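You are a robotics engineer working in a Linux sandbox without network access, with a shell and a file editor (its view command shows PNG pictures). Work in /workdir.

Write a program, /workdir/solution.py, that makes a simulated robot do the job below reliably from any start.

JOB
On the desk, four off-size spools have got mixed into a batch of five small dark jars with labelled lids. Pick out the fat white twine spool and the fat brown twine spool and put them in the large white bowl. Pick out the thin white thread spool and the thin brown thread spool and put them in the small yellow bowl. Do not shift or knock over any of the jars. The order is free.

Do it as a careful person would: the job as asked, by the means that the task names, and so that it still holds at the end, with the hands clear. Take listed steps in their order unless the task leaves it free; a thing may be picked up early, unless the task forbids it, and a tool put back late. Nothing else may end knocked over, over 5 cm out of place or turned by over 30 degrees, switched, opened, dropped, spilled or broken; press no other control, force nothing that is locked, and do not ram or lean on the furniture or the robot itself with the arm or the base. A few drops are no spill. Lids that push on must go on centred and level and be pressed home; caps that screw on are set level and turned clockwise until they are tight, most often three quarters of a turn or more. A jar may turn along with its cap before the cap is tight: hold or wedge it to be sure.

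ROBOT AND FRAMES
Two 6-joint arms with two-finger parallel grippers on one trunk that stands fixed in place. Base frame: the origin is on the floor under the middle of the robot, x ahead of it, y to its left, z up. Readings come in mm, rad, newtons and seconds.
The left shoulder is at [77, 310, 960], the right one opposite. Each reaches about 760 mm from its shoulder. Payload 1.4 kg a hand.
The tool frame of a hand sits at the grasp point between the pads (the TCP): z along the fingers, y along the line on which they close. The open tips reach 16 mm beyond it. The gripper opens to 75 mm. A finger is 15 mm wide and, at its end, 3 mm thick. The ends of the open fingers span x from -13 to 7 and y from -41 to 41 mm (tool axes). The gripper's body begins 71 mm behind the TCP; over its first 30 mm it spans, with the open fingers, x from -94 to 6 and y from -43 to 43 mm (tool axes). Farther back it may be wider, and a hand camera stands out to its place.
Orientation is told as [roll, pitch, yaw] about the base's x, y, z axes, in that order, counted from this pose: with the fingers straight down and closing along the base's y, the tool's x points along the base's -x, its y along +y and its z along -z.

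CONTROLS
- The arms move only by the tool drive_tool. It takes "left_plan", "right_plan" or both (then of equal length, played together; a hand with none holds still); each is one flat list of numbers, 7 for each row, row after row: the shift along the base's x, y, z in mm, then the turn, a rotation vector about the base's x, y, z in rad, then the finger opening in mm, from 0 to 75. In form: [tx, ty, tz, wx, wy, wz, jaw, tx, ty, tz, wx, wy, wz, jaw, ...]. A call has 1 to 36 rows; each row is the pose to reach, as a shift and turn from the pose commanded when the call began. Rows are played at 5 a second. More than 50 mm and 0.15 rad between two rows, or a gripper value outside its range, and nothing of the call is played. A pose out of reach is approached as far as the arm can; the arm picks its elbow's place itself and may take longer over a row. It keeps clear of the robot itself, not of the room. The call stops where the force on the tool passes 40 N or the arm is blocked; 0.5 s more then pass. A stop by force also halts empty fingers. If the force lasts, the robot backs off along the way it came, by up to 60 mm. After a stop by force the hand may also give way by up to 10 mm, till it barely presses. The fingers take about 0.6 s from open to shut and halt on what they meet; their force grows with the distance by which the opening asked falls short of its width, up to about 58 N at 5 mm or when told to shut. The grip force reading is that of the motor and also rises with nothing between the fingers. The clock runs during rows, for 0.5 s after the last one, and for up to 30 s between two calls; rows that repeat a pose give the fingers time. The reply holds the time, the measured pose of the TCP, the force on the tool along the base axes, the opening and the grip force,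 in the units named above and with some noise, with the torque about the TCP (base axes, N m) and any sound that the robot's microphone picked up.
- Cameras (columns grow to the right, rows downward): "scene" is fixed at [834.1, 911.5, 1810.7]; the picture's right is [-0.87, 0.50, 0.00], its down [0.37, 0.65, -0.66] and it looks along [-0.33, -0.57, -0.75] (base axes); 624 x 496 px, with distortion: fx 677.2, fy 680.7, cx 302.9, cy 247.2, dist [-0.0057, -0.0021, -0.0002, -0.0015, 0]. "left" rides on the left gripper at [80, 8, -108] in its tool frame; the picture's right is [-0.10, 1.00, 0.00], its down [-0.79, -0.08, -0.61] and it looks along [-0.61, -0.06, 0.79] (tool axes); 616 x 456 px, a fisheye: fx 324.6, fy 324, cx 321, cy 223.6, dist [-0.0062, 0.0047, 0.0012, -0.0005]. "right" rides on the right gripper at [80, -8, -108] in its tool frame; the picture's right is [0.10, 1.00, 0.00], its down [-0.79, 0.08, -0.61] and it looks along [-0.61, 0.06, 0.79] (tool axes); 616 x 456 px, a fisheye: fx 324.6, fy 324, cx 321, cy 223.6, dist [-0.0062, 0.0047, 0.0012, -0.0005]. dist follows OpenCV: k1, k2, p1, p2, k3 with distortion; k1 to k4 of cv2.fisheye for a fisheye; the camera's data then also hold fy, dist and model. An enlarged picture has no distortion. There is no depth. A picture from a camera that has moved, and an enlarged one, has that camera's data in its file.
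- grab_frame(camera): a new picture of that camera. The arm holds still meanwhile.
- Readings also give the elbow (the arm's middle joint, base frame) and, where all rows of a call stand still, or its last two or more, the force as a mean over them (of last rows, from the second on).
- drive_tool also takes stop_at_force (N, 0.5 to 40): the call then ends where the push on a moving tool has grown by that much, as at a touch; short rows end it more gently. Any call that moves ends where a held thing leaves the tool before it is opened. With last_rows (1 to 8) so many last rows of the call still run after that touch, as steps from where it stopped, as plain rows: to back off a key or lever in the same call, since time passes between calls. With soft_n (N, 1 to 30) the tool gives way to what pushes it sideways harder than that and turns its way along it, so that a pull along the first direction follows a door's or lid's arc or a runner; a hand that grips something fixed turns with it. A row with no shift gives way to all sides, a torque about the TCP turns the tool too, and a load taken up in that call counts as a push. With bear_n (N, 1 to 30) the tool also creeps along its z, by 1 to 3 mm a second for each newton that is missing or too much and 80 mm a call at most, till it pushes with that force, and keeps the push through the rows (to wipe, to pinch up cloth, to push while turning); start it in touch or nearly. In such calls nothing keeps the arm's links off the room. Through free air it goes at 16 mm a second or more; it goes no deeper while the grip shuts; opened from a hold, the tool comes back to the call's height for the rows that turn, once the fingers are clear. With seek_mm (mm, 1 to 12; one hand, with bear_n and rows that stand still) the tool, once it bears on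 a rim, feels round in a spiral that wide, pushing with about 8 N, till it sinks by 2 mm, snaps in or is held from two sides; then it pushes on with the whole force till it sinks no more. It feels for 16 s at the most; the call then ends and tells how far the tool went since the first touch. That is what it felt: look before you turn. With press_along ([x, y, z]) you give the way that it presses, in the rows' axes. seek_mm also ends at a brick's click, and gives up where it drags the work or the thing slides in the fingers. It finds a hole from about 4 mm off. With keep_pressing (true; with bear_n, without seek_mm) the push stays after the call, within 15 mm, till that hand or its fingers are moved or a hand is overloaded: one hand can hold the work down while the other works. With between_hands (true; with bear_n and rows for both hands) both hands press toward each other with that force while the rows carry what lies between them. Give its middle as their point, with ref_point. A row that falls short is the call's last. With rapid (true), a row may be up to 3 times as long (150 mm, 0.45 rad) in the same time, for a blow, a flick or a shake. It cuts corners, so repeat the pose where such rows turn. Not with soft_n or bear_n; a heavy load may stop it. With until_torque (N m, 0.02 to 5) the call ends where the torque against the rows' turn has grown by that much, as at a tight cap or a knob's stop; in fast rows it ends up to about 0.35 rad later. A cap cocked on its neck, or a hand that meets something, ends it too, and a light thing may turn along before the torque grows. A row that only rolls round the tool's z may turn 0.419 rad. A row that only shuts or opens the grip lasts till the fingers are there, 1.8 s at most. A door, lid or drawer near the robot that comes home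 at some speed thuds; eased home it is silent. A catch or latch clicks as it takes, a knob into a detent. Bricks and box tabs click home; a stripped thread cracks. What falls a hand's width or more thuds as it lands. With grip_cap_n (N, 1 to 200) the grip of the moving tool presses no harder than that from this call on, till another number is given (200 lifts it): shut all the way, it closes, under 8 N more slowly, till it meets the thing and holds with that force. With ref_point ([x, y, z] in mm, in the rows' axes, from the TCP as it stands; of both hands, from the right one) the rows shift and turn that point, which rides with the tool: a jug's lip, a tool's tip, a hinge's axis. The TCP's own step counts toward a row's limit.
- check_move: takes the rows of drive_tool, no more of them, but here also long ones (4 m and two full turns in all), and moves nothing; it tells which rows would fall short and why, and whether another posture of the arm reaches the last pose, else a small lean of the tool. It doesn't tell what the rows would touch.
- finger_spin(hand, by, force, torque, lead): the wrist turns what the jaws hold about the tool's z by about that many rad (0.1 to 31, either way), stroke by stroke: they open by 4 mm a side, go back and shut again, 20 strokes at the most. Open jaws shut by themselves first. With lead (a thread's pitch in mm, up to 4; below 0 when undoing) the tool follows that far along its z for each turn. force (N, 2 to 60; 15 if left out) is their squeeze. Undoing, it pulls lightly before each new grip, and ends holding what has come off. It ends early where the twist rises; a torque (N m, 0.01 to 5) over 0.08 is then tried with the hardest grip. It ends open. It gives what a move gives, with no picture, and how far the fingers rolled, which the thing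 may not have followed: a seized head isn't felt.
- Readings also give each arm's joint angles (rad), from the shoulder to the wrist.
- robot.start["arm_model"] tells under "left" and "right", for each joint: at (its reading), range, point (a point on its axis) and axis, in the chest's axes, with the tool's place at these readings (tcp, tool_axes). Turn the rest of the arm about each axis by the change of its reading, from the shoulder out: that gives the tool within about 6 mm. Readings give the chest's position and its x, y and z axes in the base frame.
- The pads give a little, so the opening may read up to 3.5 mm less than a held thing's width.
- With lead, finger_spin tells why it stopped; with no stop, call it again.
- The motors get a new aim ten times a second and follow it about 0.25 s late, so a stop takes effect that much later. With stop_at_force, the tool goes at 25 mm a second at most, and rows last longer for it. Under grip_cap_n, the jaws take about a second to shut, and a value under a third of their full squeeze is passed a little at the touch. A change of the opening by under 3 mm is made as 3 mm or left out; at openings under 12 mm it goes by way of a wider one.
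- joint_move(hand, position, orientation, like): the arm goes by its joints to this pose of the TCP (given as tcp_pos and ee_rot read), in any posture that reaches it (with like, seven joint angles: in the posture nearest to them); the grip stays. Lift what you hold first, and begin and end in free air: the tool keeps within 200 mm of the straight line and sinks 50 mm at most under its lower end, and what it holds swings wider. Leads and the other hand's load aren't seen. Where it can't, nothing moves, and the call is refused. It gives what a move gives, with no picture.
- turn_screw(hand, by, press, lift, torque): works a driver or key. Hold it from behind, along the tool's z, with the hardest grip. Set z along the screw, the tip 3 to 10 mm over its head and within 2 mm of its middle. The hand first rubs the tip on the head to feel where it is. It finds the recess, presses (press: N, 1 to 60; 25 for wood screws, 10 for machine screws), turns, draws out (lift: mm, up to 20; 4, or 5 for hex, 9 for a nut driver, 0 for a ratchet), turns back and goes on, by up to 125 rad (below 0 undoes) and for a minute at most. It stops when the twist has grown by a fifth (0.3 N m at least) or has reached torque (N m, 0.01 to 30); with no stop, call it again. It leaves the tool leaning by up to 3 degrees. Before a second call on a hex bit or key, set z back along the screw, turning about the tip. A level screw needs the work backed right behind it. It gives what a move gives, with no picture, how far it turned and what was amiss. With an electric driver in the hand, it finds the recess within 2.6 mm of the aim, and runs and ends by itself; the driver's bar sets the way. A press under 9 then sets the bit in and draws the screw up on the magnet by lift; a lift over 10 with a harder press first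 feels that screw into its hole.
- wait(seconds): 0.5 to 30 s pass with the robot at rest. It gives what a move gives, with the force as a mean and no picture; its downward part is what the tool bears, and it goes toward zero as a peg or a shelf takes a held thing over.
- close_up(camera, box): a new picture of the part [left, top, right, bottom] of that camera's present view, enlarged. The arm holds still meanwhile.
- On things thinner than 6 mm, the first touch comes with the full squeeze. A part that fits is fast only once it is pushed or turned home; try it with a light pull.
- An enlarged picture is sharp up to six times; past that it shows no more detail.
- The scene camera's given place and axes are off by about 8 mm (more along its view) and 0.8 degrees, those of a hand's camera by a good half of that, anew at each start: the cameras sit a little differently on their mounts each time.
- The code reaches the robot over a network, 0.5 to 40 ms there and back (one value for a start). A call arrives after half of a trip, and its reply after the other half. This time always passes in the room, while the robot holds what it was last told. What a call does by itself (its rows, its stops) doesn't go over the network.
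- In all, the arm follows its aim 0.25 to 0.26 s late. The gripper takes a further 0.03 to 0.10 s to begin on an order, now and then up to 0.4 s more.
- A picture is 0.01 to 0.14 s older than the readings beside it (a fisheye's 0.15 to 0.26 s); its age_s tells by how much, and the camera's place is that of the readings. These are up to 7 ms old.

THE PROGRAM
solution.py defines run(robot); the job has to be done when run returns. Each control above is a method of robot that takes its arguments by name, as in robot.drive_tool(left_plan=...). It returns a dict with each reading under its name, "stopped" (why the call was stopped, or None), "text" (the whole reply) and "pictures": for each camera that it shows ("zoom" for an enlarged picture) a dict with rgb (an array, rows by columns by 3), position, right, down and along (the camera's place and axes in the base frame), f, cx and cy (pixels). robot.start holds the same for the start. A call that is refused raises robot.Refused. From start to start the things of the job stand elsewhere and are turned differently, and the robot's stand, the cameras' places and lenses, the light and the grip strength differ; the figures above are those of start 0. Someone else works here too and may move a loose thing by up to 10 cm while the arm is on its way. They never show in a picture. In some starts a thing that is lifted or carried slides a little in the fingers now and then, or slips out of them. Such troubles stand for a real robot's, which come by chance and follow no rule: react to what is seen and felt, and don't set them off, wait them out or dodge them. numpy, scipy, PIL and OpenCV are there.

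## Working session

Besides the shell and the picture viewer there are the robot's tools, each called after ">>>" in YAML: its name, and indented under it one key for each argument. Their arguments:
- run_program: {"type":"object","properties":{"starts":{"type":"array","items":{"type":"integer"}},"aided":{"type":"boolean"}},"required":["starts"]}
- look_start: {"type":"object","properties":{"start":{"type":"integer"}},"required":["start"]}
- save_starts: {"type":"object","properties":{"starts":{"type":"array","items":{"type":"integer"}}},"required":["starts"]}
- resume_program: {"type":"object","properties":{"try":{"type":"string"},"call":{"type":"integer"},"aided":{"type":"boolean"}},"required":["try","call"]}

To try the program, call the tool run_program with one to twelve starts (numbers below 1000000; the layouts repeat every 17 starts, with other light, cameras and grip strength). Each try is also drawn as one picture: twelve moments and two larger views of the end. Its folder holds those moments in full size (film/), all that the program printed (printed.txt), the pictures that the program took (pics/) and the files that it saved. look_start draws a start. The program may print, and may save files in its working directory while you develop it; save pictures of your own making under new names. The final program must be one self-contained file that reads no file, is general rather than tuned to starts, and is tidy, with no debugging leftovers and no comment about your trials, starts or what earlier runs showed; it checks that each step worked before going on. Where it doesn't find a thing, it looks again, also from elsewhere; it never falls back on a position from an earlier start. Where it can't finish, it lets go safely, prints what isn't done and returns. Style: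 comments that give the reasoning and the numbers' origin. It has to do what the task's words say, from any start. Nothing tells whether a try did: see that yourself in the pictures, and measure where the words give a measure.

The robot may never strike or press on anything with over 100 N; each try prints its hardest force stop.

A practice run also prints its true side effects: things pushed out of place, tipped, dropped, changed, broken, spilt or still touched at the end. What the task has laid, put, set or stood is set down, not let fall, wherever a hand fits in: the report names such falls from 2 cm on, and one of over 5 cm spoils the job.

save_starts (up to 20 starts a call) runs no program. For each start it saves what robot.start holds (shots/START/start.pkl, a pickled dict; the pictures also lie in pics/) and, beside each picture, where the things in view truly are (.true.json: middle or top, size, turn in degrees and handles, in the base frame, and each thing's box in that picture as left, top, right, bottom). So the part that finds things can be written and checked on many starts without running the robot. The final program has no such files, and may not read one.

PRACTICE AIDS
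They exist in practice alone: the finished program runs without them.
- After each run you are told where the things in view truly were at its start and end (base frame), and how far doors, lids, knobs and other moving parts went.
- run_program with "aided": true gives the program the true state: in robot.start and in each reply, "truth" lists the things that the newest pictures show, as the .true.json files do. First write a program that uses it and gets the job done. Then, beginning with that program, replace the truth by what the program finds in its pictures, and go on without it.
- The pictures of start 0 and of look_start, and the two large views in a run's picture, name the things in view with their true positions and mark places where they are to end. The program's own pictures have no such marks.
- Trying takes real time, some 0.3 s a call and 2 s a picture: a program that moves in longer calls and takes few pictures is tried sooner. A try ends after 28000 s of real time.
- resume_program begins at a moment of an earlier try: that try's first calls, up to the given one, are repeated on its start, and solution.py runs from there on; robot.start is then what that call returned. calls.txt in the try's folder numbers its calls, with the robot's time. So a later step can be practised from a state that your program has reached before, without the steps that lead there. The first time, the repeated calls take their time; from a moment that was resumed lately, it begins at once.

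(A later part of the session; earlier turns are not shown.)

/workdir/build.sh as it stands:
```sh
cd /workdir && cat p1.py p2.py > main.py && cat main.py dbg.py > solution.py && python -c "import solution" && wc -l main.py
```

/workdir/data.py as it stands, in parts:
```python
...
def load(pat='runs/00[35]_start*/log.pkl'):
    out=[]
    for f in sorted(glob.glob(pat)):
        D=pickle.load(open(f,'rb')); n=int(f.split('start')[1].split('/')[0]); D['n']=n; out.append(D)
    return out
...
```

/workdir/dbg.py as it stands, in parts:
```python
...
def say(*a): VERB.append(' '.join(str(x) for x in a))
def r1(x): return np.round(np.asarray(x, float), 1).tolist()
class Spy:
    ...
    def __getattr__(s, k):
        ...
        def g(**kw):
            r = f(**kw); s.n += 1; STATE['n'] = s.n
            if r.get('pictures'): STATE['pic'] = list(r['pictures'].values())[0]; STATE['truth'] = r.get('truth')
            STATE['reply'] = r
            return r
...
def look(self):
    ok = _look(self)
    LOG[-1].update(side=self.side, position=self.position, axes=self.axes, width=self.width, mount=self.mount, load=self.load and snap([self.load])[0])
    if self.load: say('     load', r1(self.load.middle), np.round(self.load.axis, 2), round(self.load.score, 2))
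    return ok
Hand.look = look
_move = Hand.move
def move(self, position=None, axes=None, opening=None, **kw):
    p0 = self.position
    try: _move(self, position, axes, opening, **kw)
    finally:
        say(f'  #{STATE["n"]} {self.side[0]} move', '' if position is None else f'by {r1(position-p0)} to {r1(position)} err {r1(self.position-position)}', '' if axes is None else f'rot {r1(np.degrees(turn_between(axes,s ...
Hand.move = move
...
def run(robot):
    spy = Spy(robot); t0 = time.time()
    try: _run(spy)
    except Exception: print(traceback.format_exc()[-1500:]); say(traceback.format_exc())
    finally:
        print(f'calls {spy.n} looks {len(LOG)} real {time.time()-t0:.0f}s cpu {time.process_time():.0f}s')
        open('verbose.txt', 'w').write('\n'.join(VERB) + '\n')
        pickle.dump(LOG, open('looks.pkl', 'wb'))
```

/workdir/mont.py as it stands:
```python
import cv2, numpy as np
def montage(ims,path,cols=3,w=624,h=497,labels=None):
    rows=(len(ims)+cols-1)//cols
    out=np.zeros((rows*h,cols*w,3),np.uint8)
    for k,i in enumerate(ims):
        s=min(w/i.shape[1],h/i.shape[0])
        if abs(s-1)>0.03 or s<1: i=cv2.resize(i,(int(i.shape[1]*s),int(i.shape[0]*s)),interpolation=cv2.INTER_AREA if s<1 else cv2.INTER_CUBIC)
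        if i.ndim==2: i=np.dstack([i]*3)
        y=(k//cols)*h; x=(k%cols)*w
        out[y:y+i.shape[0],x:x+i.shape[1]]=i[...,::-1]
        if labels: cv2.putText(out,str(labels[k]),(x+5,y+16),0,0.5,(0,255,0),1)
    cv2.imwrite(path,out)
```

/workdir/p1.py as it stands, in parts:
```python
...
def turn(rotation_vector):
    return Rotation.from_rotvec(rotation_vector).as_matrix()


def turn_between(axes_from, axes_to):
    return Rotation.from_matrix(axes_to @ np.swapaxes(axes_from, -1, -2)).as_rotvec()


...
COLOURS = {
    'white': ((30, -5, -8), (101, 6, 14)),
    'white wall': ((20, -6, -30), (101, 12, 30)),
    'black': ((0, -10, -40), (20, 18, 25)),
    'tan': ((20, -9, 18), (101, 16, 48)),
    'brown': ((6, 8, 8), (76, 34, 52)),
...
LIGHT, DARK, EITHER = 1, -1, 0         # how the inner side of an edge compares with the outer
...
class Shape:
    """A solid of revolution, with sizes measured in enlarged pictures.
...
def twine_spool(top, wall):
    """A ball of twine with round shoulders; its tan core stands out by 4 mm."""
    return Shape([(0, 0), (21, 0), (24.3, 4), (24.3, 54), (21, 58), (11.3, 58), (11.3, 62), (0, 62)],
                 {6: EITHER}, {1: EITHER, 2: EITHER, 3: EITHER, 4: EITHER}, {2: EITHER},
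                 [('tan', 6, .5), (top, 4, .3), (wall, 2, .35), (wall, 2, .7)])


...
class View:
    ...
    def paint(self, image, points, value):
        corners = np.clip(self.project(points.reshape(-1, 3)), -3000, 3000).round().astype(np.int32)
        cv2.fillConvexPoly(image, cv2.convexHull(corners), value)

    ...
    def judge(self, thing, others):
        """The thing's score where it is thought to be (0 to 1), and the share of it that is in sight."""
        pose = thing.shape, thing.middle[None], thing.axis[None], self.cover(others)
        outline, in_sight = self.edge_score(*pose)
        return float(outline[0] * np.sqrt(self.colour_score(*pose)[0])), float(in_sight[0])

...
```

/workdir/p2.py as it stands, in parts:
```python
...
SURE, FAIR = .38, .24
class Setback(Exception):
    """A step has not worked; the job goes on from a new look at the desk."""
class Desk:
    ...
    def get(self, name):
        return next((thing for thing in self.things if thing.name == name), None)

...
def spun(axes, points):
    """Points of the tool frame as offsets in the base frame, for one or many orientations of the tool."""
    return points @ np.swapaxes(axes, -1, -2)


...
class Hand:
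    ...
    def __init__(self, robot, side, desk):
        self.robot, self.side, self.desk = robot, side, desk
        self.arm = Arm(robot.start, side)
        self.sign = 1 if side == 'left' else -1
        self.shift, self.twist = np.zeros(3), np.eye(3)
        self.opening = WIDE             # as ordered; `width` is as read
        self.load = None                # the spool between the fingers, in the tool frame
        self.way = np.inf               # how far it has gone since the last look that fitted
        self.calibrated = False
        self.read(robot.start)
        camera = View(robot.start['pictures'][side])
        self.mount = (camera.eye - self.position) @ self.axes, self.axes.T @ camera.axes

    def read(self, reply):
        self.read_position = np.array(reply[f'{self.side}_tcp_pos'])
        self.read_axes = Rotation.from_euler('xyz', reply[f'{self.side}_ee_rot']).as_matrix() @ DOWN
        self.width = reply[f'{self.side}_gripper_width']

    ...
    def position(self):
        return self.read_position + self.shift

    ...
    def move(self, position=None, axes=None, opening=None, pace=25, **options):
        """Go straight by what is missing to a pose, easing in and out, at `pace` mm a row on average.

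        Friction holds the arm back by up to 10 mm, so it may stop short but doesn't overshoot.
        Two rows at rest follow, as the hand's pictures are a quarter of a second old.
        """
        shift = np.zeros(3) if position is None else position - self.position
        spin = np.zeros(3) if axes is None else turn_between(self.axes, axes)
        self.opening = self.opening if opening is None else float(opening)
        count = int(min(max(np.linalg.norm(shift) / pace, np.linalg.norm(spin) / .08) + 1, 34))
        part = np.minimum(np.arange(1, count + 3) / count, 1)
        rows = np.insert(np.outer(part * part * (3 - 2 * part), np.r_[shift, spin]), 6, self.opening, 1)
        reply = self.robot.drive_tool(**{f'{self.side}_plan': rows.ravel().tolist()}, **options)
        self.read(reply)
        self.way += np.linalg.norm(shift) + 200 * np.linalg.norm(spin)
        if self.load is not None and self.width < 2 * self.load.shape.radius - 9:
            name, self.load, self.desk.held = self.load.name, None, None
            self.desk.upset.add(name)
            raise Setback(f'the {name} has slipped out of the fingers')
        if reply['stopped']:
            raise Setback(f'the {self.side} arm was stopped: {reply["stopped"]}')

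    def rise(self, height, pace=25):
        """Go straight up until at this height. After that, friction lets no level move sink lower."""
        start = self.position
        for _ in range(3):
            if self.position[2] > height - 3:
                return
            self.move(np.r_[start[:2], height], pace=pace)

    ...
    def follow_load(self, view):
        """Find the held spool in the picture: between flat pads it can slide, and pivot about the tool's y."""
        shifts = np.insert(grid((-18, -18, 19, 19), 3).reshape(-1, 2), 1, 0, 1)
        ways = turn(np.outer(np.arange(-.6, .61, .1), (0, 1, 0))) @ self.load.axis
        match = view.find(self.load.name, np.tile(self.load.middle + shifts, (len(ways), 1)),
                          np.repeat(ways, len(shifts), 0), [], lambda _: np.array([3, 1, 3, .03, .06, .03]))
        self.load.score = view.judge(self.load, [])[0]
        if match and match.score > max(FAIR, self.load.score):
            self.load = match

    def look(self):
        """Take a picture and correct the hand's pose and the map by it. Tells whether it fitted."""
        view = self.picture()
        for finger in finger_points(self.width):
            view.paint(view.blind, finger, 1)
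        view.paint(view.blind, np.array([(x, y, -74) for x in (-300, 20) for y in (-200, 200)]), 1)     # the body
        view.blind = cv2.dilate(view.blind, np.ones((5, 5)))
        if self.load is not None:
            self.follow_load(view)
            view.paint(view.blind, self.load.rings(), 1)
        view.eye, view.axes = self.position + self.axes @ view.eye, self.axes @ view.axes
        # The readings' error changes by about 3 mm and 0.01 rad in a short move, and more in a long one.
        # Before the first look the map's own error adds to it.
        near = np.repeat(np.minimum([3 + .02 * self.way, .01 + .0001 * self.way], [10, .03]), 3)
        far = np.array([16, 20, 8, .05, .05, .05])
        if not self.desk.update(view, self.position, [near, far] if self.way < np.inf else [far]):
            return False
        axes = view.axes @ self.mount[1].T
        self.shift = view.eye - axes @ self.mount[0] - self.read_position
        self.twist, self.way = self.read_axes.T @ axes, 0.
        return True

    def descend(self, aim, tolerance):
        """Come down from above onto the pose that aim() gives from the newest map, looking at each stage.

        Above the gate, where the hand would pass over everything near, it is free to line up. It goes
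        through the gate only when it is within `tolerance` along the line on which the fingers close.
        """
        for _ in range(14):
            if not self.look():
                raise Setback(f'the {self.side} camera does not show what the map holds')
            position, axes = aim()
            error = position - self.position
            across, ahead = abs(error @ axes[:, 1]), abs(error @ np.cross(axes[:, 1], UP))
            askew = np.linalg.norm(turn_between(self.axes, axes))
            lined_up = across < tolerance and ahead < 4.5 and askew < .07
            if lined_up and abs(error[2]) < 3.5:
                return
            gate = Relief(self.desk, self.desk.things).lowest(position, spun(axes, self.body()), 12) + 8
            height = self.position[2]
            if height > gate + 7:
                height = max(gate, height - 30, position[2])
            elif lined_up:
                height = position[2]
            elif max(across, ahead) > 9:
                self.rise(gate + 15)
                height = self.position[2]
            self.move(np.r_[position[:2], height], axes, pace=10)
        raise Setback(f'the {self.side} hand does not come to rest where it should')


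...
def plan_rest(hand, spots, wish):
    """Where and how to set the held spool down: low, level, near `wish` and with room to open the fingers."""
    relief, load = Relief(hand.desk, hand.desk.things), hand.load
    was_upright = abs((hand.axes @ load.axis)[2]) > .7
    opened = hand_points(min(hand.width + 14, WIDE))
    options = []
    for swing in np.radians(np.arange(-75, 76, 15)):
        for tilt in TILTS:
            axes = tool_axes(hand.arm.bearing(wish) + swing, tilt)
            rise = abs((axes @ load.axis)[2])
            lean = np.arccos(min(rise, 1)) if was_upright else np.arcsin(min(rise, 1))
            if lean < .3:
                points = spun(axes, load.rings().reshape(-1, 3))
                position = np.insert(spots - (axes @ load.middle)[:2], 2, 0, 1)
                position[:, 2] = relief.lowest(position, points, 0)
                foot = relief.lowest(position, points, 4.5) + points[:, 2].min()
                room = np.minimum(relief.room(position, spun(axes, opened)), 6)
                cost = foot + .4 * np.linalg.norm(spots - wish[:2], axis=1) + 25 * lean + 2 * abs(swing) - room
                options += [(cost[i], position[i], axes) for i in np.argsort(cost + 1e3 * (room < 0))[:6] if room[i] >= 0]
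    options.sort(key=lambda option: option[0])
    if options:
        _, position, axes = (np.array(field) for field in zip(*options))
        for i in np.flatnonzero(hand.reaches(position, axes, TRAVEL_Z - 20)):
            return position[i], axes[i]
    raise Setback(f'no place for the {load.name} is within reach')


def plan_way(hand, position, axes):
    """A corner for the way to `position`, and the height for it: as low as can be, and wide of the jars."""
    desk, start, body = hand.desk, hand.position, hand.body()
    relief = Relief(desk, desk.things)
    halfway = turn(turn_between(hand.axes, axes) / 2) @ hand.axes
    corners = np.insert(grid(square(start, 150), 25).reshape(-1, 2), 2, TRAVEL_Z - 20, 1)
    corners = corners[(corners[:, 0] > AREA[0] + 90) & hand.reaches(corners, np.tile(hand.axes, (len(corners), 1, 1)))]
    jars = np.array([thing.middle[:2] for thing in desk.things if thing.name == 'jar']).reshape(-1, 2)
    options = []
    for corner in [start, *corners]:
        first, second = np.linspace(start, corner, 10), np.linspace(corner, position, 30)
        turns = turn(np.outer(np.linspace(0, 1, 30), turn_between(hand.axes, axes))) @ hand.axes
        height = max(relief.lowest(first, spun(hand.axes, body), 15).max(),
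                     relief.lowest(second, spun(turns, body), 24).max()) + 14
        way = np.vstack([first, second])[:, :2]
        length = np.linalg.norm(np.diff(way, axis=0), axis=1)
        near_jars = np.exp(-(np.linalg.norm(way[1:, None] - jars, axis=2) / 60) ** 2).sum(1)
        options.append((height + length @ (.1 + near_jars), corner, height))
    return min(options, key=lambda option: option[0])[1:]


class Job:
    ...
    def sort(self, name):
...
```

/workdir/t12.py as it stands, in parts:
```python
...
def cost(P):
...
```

```bash
cd /workdir && python - <<'E'
def rep(s,a,b):
    assert s.count(a)==1,(s.count(a),a)
    return s.replace(a,b)
s=open('p1.py').read()
s=rep(s,'''    """A ball of twine with round shoulders; its tan core stands out by 4 mm."""
    return Shape([(0, 0), (21, 0), (24.3, 4), (24.3, 54), (21, 58), (11.3, 58), (11.3, 62), (0, 62)],
                 {6: EITHER}, {1: EITHER, 2: EITHER, 3: EITHER, 4: EITHER}, {2: EITHER},
                 [('tan', 6, .5), (top, 4, .3), (wall, 2, .35), (wall, 2, .7)])''','''    """A ball of twine with round shoulders; its tan core stands out by 4 mm at both ends."""
    return Shape([(0, 0), (11.3, 0), (11.3, 4), (21.2, 4), (24.5, 8.5), (24.5, 53.5), (21.2, 58), (11.3, 58),
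                  (11.3, 62), (0, 62)], {8: EITHER}, dict.fromkeys((3, 4, 5, 6), EITHER), {4: EITHER},
                 [('tan', 8, .5), (top, 6, .3), (wall, 4, .35), (wall, 4, .7)])''')
s=rep(s,"'tan': ((20, -9, 18)","'tan': ((7, -9, 18)")
s=rep(s,"'white': ((30, -5, -8)","'white': ((18, -5, -8)")
open('p1.py','w').write(s)
s=open('p2.py').read()
s=rep(s,'''        view.paint(view.blind, np.array([(x, y, -74) for x in (-300, 20) for y in (-200, 200)]), 1)     # the body
''','''        view.blind[int(view.centre[1] + .32 * view.f[1]):] = 1      # the gripper's body
''')
s=rep(s,'''        self.load.score = view.judge(self.load, [])[0]
        if match and match.score > max(FAIR, self.load.score):''','''        self.load.score = view.judge(self.load, [])[0]
        if match and match.score > max(FAIR, self.load.score + .04):''')
s=rep(s,'''        self.read(reply)
        self.way +=''','''        ordered = self.read_position[2] + self.press + shift[2]
        self.read(reply)
        self.press = 0. if reply['stopped'] else ordered - self.read_position[2]
        self.way +=''')
s=s.replace("self.press","self.lead")
s=rep(s,'''        self.load = None                # the spool''','''        self.lead = 0.                  # how far above the hand's height the ordered one lies
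        self.load = None                # the spool''')
s=rep(s,'''            self.move(np.r_[start[:2], height], pace=pace)''','''            self.move(np.r_[start[:2], height + np.clip(6 - self.lead, 0, 40)], pace=pace)''')
s=rep(s,'''            if lined_up and abs(error[2]) < 3.5:
                return
''','''            # Friction accounts for a lead of up to 15 mm; with more, the hand or its load rests on something.
            resting = self.lead < -19
            if lined_up and -3.5 < error[2] < 7 or resting and error[2] > -10:
                return
            if resting:
                raise Setback(f'the {self.side} hand has met something on its way down')
''')
a=s.index("                room = np.minimum(relief.room(position, spun(axes, opened)), 6)"); b=s.index("    options.sort(key=lambda option: option[0])")
s=s[:a]+'''                cost = foot + .4 * np.linalg.norm(spots - wish[:2], axis=1) + 25 * lean + 2 * abs(swing)
                best = np.argsort(cost)[:20]
                room = np.minimum(relief.room(position[best], spun(axes, opened)), 6)
                options += [(cost[i] - gap, position[i], axes) for i, gap in zip(best, room) if gap >= 0][:5]
'''+s[b:]
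s=rep(s,'''    halfway = turn(turn_between(hand.axes, axes) / 2) @ hand.axes
''','')
open('p2.py','w').write(s)
s=open('dbg.py').read()
s=rep(s,"r = f(**kw); s.n += 1;","t0 = time.time(); r = f(**kw); STATE[k] = STATE.get(k, 0) + time.time() - t0; s.n += 1;")
s=rep(s,"cpu {time.process_time():.0f}s')","cpu {time.process_time():.0f}s', {k: round(STATE.get(k, 0)) for k in ('drive_tool', 'grab_frame', 'close_up')})")
s=rep(s,"'w', self.width,","'lead', r1(self.lead), 'w', self.width,")
s=rep(s,"print(traceback.format_exc()[-1500:])","print(traceback.format_exc()[-500:])")
s=rep(s,'''    if self.load: say('     load', r1(self.load.middle), np.round(self.load.axis, 2), round(self.load.score, 2))
''','''    if self.load:
        m = self.position + self.axes @ self.load.middle; a = self.axes @ self.load.axis
        T = [t for t in STATE['truth'] or [] if 'spool' in t['name'] and np.linalg.norm(t['centre'] - m) < 40]
        say('     load', r1(self.load.middle), np.round(self.load.axis, 2), round(self.load.score, 2), 'at', r1(m), 'tilt', r1(np.degrees(np.arccos(a[2]))), 'TRUE', [(t['centre'], t['tilt']) for t in T])
''')
open('dbg.py','w').write(s)
E
./build.sh
```

```text
1147 main.py
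```

>>> run_program:
  starts: [3]
  aided: true

```text
start 3: the program ran to its end; ended at 173 s after 104 calls; force stops 0; side effects: twine is still touched; picture: runs/007_start3/film.png
truly, at the start (base frame, mm): twine spool middle [501.0, 10.0, 822.0], turned 0.0 degrees; bowl middle [542.0, 254.0, 786.0], turned -119.0 degrees; twine spool middle [502.0, -56.0, 822.0], turned 14.0 degrees; thread spool middle [511.0, -125.0, 817.0], turned 16.0 degrees; glazed bowl middle [530.0, -328.0, 786.0], turned 108.0 degrees; thread spool middle [585.0, -156.0, 817.0], turned 131.0 degrees; sequin jar middle [749.0, -53.0, 816.0], turned 5.0 degrees; sequin jar middle [660.0, -170.0, 816.0], turned 0.0 degrees; sequin jar middle [610.0, 15.0, 816.0], turned 0.0 degrees; pocket folder middle [630.0, -100.0, 776.0], turned -91.0 degrees; pocket folder middle [635.0, -75.0, 788.0], turned -83.0 degrees; pocket folder middle [640.0, -85.0, 782.0], turned -87.0 degrees; pocket folder middle [640.0, -105.0, 770.0], turned -85.0 degrees; pocket folder middle [645.0, -115.0, 764.0], turned -93.0 degrees; bead jar middle [690.0, -80.0, 816.0], turned 0.0 degrees; tab box middle [700.0, -295.0, 787.0], turned -80.0 degrees
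truly, at the end (base frame, mm): twine spool middle [641.0, 238.0, 816.0], turned 65.0 degrees; bowl middle [576.0, 246.0, 786.0], turned -122.0 degrees; twine spool middle [579.0, 235.0, 817.0], turned 65.0 degrees; thread spool middle [511.0, -125.0, 817.0], turned 16.0 degrees; glazed bowl middle [530.0, -328.0, 786.0], turned 108.0 degrees; thread spool middle [585.0, -156.0, 817.0], turned 131.0 degrees; sequin jar middle [749.0, -53.0, 816.0], turned 5.0 degrees; note card middle [700.0, 380.0, 760.0], turned 0.0 degrees; sequin jar middle [610.0, 15.0, 816.0], turned 0.0 degrees; glitter jar middle [690.0, 15.0, 816.0], turned 0.0 degrees; pocket folder middle [635.0, -75.0, 788.0], turned -83.0 degrees; card box middle [900.0, 300.0, 802.0], turned -90.0 degrees; pocket folder middle [640.0, -85.0, 782.0], turned -87.0 degrees; bead jar middle [690.0, -80.0, 816.0], turned 0.0 degrees; pocket folder middle [630.0, -100.0, 776.0], turned -91.0 degrees; pocket folder middle [640.0, -105.0, 770.0], turned -85.0 degrees
truly, parts that move: floor lamp power button slides from 0 (shut) to 2 (open) mm: -0 at the start, -0 to -0 on the way, -0 at the end; floor lamp neck turns from -100 (shut) to 0 (open) degrees: -0 at the start, -0 to -0 on the way, -0 at the end
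Starting over, as the left hand does not come to rest where it should.
^^^^^^^^^^^^^^^^^^^^^^^^^^^^^^^^^^^^^^^^^^
  File "solution.py", line 1108, in put_in_bowl
    self.set_down(hand, plan, bowl)
    ~~~~~~~~~~~~~^^^^^^^^^^^^^^^^^^
  File "solution.py", line 1086, in set_down
    hand.descend(aim, 3)
    ~~~~~~~~~~~~^^^^^^^^
  File "solution.py", line 886, in descend
    position, axes = aim()
                     ~~~^^
  File "solution.py", line 1079, in aim
    raise Setback(f'the {anchor.name} has been moved')
<run_path>.Setback: the white bowl has been moved

calls 104 looks 39 real 511s cpu 69s {'drive_tool': 390, 'grab_frame': 49, 'close_up': 4}
```

```bash
cd /workdir && cat > v.sh <<'E'
#!/bin/bash
# v.sh run from to : short verbose
sed -n "${2},${3}p" runs/$1*/verbose.txt | sed -E 's/ F \[[^]]*\]//; s/ rot \[[^]]*\]//; s/ ok=True//; s/ [a-z]+-?[0-9] / /g; s/ [a-z]+-?[0-9] / /g; s/, /,/g; s/ +/ /g' | cut -c1-190
E
chmod +x v.sh; ./v.sh 007 14 112
```

```text
 #18 l move by [-2.7,2.7,-30.0] to [500.2,7.4,861.4] err [1.1,1.3,0.9] lead -7.8 w 75.0 
 #19 L3 look cam [-0.0,0.0,0.9] [-0.1,-0.1,-0.1] ybo24 wtw74 btw36 j41 j46 wth21 j38 j38 bth21 1.2s
 #20 l move by [-1.1,-1.1,-27.8] to [500.1,7.5,835.6] err [1.5,-0.8,-0.5] lead -7.3 w 75.0 
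 #21 L4 look cam [0.3,1.4,-0.7] [-0.1,-0.1,0.1] wtw50 btw23 j27 j24 wth37 j31 j32 1.8s
 #22 l move lead -4.4 w 45.4 
REST [567.7,247.2,797.0] wish [569.0,248.4,786.0] tilt 30.0 yaw -5.8 1.1s
 #23 l move by [0.0,0.0,45.4] to [502.1,8.2,877.2] err [-4.3,2.9,-17.4] lead 13.0 w 45.4 
 #24 l move by [4.3,-2.9,7.0] to [502.1,8.2,866.8] err [0.4,-0.1,5.8] lead 7.3 w 45.4 
 #25 l move by [-0.4,75.1,0.0] to [502.1,83.2,872.6] err [-1.4,-1.6,-0.6] lead 7.9 w 45.4 
 #26 l move by [67.7,165.5,0.0] to [568.3,247.1,872.0] err [1.1,-1.8,9.2] lead -1.3 w 45.4 
 #27 L5 look cam [1.3,-6.3,1.9] [0.2,0.3,-0.3] wbo70 j38 j34 j38 j29 j42 0.8s
 load [5.2,0.0,3.4] [-0.57 -0.01 -0.82] 0.35 at [567.8,239.0,876.8] tilt 4.1 TRUE [([569.0,242.0,872.0],2)]
REST [567.8,247.1,797.2] wish [569.2,248.3,786.0] tilt 34.0 yaw -5.8 1.1s
 #28 L6 look cam [0.2,0.1,-0.0] [-0.2,-0.0,0.0] wbo71 j32 j26 j34 j28 j38 0.9s
 load [5.2,0.0,3.4] [-0.57 -0.01 -0.82] 0.34 at [568.0,239.0,876.9] tilt 4.0 TRUE [([569.0,242.0,872.0],2)]
 #29 l move by [-0.2,7.6,-30.0] to [570.4,246.3,852.5] err [1.5,0.8,0.2] lead -1.5 w 45.4 
 #30 L7 look cam [-1.8,-0.8,-1.1] [0.1,-0.3,0.2] wbo72 j24 j28 j33 j31 j32 1.1s
 load [4.9,0.1,4.5] [-0.57 -0. -0.82] 0.39 at [568.9,247.0,845.8] tilt 1.0 TRUE [([571.0,250.0,842.0],4)]
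 #31 l move by [-1.1,-0.5,-30.0] to [569.3,246.3,822.3] err [1.7,-0.1,3.8] lead -5.3 w 45.4 
 #32 L8 look cam [0.2,0.7,0.2] [-0.2,0.1,0.0] wbo70 j27 j46 j47 j40 j56 0.7s
 load [4.9,0.1,4.5] [-0.57 -0. -0.82] 0.3 at [569.8,247.0,819.8] tilt 0.4 TRUE [([572.0,250.0,816.0],5)]
 #33 l move by [-1.7,-0.6,-11.4] to [569.5,246.2,814.9] err [-1.8,-0.2,-2.3] lead -3.0 w 45.4 
 #34 L9 look cam [-1.5,-0.9,-0.7] [0.2,-0.4,0.3] wbo73 j44 j30 j54 j52 0.7s
 load [5.0,0.2,7.2] [-0.63 -0. -0.77] 0.4 at [566.5,246.2,803.9] tilt 5.2 TRUE [([568.0,250.0,802.0],4)]
 #35 l move by [1.7,0.3,-6.0] to [568.3,246.3,806.6] err [-1.8,0.3,4.3] lead -7.4 w 45.4 
 #36 L10 look cam [-0.1,-0.5,0.5] [0.1,0.0,-0.1] wbo72 j43 j30 j55 j49 0.8s
 load [5.0,0.2,7.2] [-0.63 -0. -0.77] 0.4 at [566.3,246.3,802.6] tilt 5.3 TRUE [([568.0,250.0,801.0],4)]
 #37 l move by [2.0,0.4,-4.7] to [568.3,246.4,806.6] err [0.1,-0.4,4.5] lead -11.9 w 45.4 
 #38 L11 look cam [-1.5,-0.3,0.2] [-0.1,-0.0,0.2] wbo71 j45 j25 j54 j48 0.8s
 load [5.0,0.2,7.2] [-0.63 -0. -0.77] 0.4 at [567.0,246.3,802.7] tilt 5.1 TRUE [([570.0,250.0,801.0],4)]
 #39 l move by [1.4,0.4,-4.8] to [568.5,246.4,806.6] err [-0.1,-0.4,4.6] lead -16.5 w 45.4 
 #40 L12 look cam [-0.9,-0.1,0.1] [0.0,-0.1,0.1] wbo69 j48 j23 j55 j52 0.7s
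 load [5.0,0.2,7.2] [-0.63 -0. -0.77] 0.4 at [567.5,246.4,802.9] tilt 4.9 TRUE [([571.0,250.0,801.0],5)]
 #41 l move by [1.0,0.3,-5.0] to [568.6,246.5,806.6] err [1.3,0.1,4.5] lead -21.0 w 45.4 
 #42 L13 look cam [-1.0,-0.6,-1.4] [0.1,-0.5,0.2] wbo67 j47 j24 j53 j44 [('jar',[-13.6,23.9,0.0])] 1.0s
 load [5.0,0.2,7.2] [-0.63 -0. -0.77] 0.38 at [569.4,246.5,802.0] tilt 3.9 TRUE [([574.0,250.0,801.0],5)]
 #43 l move by [0.0,0.0,-5.0] to [569.3,246.3,805.7] err [5.8,-0.4,4.7] lead -25.7 w 45.3 
 #44 l move lead -27.6 w 63.4 
 #45 l move by [0.0,0.0,88.6] to [574.9,245.3,900.9] err [-7.1,1.1,-38.1] lead 10.5 w 63.4 
 #46 l move by [7.1,-1.1,4.5] to [574.9,245.3,867.3] err [2.6,0.2,11.1] lead -0.6 w 63.4 
 #47 L14 look cam [-1.3,1.4,2.6] [-0.6,1.7,0.2] wbo75 j34 j30 j31 j40 wtw51 1.1s
GRASP brown twine spool [500.1,-58.6,822.0] [-0. 0. 1.] ('tilt',30.0,'yaw',-39.2,'bearing',-39.2,'open',73.0,'room',12.0) 0.5s
 #48 l move by [0.0,0.0,44.1] to [575.0,247.0,921.6] err [-3.6,-0.8,-12.0] lead 11.4 w 63.4 
 #49 l move by [3.6,0.8,5.4] to [575.0,247.0,915.0] err [2.0,-0.8,7.6] lead 3.8 w 63.4 
 #50 l move by [-76.9,-304.8,-7.6] to [500.1,-58.6,915.0] err [2.6,4.7,7.9] lead -4.1 w 73.3 
 #51 L15 look cam [7.3,5.7,-2.4] [0.6,-0.8,-0.7] ybo79 btw82 j51 j52 j33 wth45 j38 j50 bth63 [('jar',[15.4,-23.9,0.0])] 1.5s
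 #52 l move by [-9.6,-10.1,-30.0] to [500.1,-58.9,890.9] err [0.8,-1.1,5.0] lead -9.1 w 73.3 
 #53 L16 look cam [0.3,0.6,1.6] [-0.1,-0.1,0.0] ybo77 btw76 j49 j50 j27 wth46 j50 j53 bth62 0.7s
 #54 l move by [-1.3,0.6,-21.5] to [500.0,-58.8,876.4] err [-0.4,-0.3,-3.6] lead -5.5 w 73.3 
 #55 L17 look cam [-0.7,0.5,-1.1] [0.0,0.1,-0.1] ybo71 btw68 j34 j47 wth37 j42 j53 bth56 1.0s
 #56 l move by [1.1,-0.0,-39.4] to [499.8,-58.7,832.0] err [1.7,-1.5,4.3] lead -9.9 w 73.3 
 #57 L18 look cam [-0.5,-0.2,-0.2] [-0.0,0.0,-0.1] ybo55 btw57 j20 j47 wth39 j49 j35 bth14 [('jar',[43.9,-30.9,-12.5])] 1.6s
 #58 l move by [-1.0,1.9,-4.2] to [499.8,-58.7,832.0] err [-1.7,0.3,-5.1] lead -4.8 w 73.3 
 #59 L19 look cam [0.2,-0.8,0.7] [0.1,0.3,0.1] ybo52 btw51 j45 wth34 j47 j29 bth10 1.3s
 #60 l move lead -2.2 w 46.6 
REST [521.3,261.3,797.1] wish [543.3,250.3,786.0] tilt 30.0 yaw -5.9 1.1s
 #61 l move by [0.0,0.0,61.3] to [498.0,-59.5,885.7] err [-4.2,3.6,-15.2] lead 13.0 w 46.6 
 #62 l move by [4.2,-3.6,7.0] to [498.0,-59.5,877.5] err [2.0,-1.5,16.4] lead -3.3 w 46.6 
 #63 l move by [-27.0,76.5,0.0] to [473.0,15.5,893.9] err [-2.1,-2.4,-11.2] lead 7.9 w 46.6 
 #64 l move by [49.2,248.3,0.0] to [520.1,261.4,882.7] err [-1.1,-0.2,0.4] lead 7.5 w 46.6 
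 #65 L20 look cam [-7.7,-7.6,-0.6] [-0.2,-0.8,0.7] wbo75 j28 j31 j35 wth31 j15 j31 wtw42 0.9s
 load [-1.7,-0.0,3.3] [-0.56 -0. -0.83] 0.49 at [515.4,254.7,882.5] tilt 3.1 TRUE [([522.0,258.0,882.0],1)]
REST [521.6,258.8,797.1] wish [543.6,250.8,786.0] tilt 34.0 yaw -5.8 1.0s
 #66 L21 look cam [0.0,0.3,-0.2] [-0.0,-0.1,-0.0] wbo75 j30 j32 j38 wth31 j17 j31 wtw46 0.9s
 load [-1.7,-0.0,3.3] [-0.56 -0. -0.83] 0.48 at [515.5,254.9,882.6] tilt 3.0 TRUE [([522.0,258.0,882.0],1)]
 #67 l move by [6.1,4.0,-16.6] to [518.5,259.2,867.9] err [2.0,0.9,7.9] lead -0.4 w 46.6 
 #68 L22 look cam [0.4,-0.0,0.7] [0.1,0.3,0.0] wbo69 j29 j27 j29 wth30 j22 j29 wtw44 0.9s
 load [-1.7,-0.0,3.3] [-0.56 -0. -0.83] 0.47 at [523.9,259.9,874.1] tilt 0.1 TRUE [([530.0,263.0,873.0],5)]
 #69 l move by [-1.9,-0.7,-7.9] to [518.8,259.5,868.0] err [1.2,0.8,5.0] lead -5.4 w 46.6 
 #70 L23 look cam [0.4,0.4,-0.0] [-0.1,0.0,-0.1] wbo66 j28 j30 j29 wth31 j23 j27 wtw48 0.9s
 load [-1.7,-0.0,3.3] [-0.56 -0. -0.83] 0.49 at [523.6,260.1,871.2] tilt 0.2 TRUE [([529.0,263.0,870.0],5)]
 #71 l move by [-1.5,-0.8,-74.1] to [518.8,259.6,798.8] err [7.5,-2.3,7.4] lead -12.8 w 45.4 
 #72 L24 look cam [-11.4,9.5,-5.7] [-0.6,-1.1,0.7] wbo36 j39 j54 wth25 j39 wtw45 [('jar',[-87.6,93.0,0.0]),('white twine spool',[41.1,25.8,13.7])] 1.3s
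 load [-20.5,-0.2,15.5] [-0.87 -0.01 -0.5 ] 0.48 at [541.5,265.1,803.0] tilt 23.8 TRUE [([533.0,262.0,806.0],34)]
 #73 l move by [0.0,0.0,39.4] to [515.9,267.9,842.7] err [-13.6,0.7,-24.9] lead 12.2 w 45.3 
 #74 l move by [13.6,-0.7,6.2] to [515.9,267.9,823.9] err [6.5,0.4,15.9] lead -3.8 w 45.3 
 #75 l move by [-25.7,-6.4,0.0] to [496.7,261.9,839.9] err [-1.6,2.9,-9.9] lead 6.1 w 45.3 
 #76 L25 look cam [0.6,0.6,-7.7] [-0.2,-1.1,0.0] wbo32 j39 j42 j38 wth38 j13 [('jar',[-24.0,32.9,-2.1])] 1.3s
 load [-20.7,-0.4,15.3] [-0.82 -0.01 -0.57] 0.32 at [522.2,262.5,823.5] tilt 21.5 TRUE [([512.0,260.0,832.0],31)]
 #77 l move by [-0.2,-3.9,-16.7] to [496.4,261.5,808.1] err [2.9,0.0,11.0] lead -4.9 w 45.3 
 #78 L26 look cam [0.4,-0.6,1.7] [0.2,0.1,0.1] wbo22 j38 j43 j14 wth36 wtw42 [('white twine spool',[8.0,-0.8,13.1])] 1.3s
 load [-20.7,-0.4,15.3] [-0.82 -0.01 -0.57] 0.33 at [525.3,258.3,820.0] tilt 20.0 TRUE [([515.0,256.0,827.0],32)]
 #79 l move by [-3.7,-0.3,-12.5] to [496.0,261.0,808.1] err [2.6,-0.3,0.5] lead -5.4 w 45.3 
 #80 L27 look cam [-0.7,7.2,-0.6] [-0.2,0.2,-0.2] wbo23 j20 j37 j38 wth42 wtw14 1.4s
 load [-21.3,-0.3,15.7] [-0.83 0. -0.55] 0.53 at [524.0,264.1,806.8] tilt 22.0 TRUE [([514.0,255.0,815.0],32)]
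 #81 l move by [-2.5,-6.0,0.0] to [495.2,261.2,807.7] err [2.1,2.9,0.0] lead -5.4 w 45.3 
 #82 L28 look cam [1.5,2.2,-1.0] [0.0,-0.3,-0.2] wbo27 j23 j43 j33 wth41 wtw12 1.3s
 load [-21.3,-0.3,15.7] [-0.83 0. -0.55] 0.51 at [525.2,262.7,806.5] tilt 21.7 TRUE [([514.0,253.0,815.0],32)]
 #83 l move by [-4.0,-4.2,0.0] to [495.0,261.5,807.3] err [3.7,0.3,0.2] lead -5.6 w 45.3 
 #84 L29 look cam [-0.4,2.2,-0.9] [0.0,-0.2,-0.1] wbo27 j20 j44 j30 wth39 wtw13 1.3s
 load [-21.3,-0.2,15.9] [-0.84 0.02 -0.55] 0.52 at [524.6,260.9,806.0] tilt 22.0 TRUE [([513.0,249.0,815.0],32)]
 #85 l move by [-3.2,-2.1,-6.6] to [495.0,261.6,800.4] err [3.2,1.2,6.1] lead -11.7 w 45.3 
 #86 L30 look cam [1.0,1.8,-0.3] [0.0,-0.1,-0.2] wbo30 j20 j44 j27 wth35 wtw13 1.4s
 load [-21.3,-0.2,15.9] [-0.84 0.02 -0.55] 0.5 at [525.7,261.4,805.7] tilt 21.7 TRUE [([514.0,248.0,815.0],32)]
 #87 l move by [-4.4,-2.7,0.0] to [494.8,261.5,806.4] err [4.2,1.9,0.4] lead -12.1 w 45.3 
 #88 L31 look cam [0.7,0.1,-0.9] [0.1,-0.2,0.1] wbo29 j26 j42 j30 wth33 wtw9 1.3s
 load [-21.3,-0.2,15.9] [-0.84 0.02 -0.55] 0.47 at [526.3,261.0,805.7] tilt 21.5 TRUE [([514.0,248.0,815.0],32)]
 #89 l move by [-5.0,-2.0,0.0] to [494.9,261.7,806.4] err [3.9,0.3,0.0] lead -12.1 w 45.3 
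 #90 L32 look cam [0.5,1.3,-0.8] [-0.0,-0.2,-0.1] wbo28 j28 j40 j23 wth33 wtw14 1.4s
```

```bash
cd /workdir && python show.py 007 13,14,23,24,25,27 && cat > tr.py <<'E'
import sys,pickle,glob,numpy as np
L=pickle.load(open(glob.glob(f'runs/{sys.argv[1]}*')[0]+'/looks.pkl','rb')); last={}
for i,l in enumerate(L):
    k={}
    for t in l['truth'] or []:
        if any(w in t['name'] for w in ('spool','bowl')):
            key=(t['name'],); k.setdefault(t['name'],[]).append((t['centre'],t['tilt']))
    out=[]
    for n,v in k.items():
        for c,tl in v:
            if not any(np.linalg.norm(np.subtract(c,c0))<1.5 and abs(tl-t0)<3 for c0,t0 in last.get(n,[])):
                out.append(f"{n.split()[0][:5]}{[int(x) for x in c]}t{tl}"); last.setdefault(n,[]).append((c,tl))
    if out and int(sys.argv[2])<=i<=int(sys.argv[3]): print('L%d'%i,*out)
E
python tr.py 007 12 30
```

```text
L13 twine[574, 250, 801]t5 bowl[547, 254, 787]t1
L14 twine[579, 250, 800]t7 bowl[552, 254, 786]t0
L20 twine[522, 258, 882]t1
L22 twine[530, 263, 873]t5
L23 twine[529, 263, 870]t5
L24 twine[606, 250, 801]t9 twine[533, 262, 806]t34 bowl[576, 251, 786]t0
L25 twine[512, 260, 832]t31
L26 twine[515, 256, 827]t32
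L27 twine[514, 255, 815]t32
L28 twine[514, 253, 815]t32
L29 twine[513, 249, 815]t32
```

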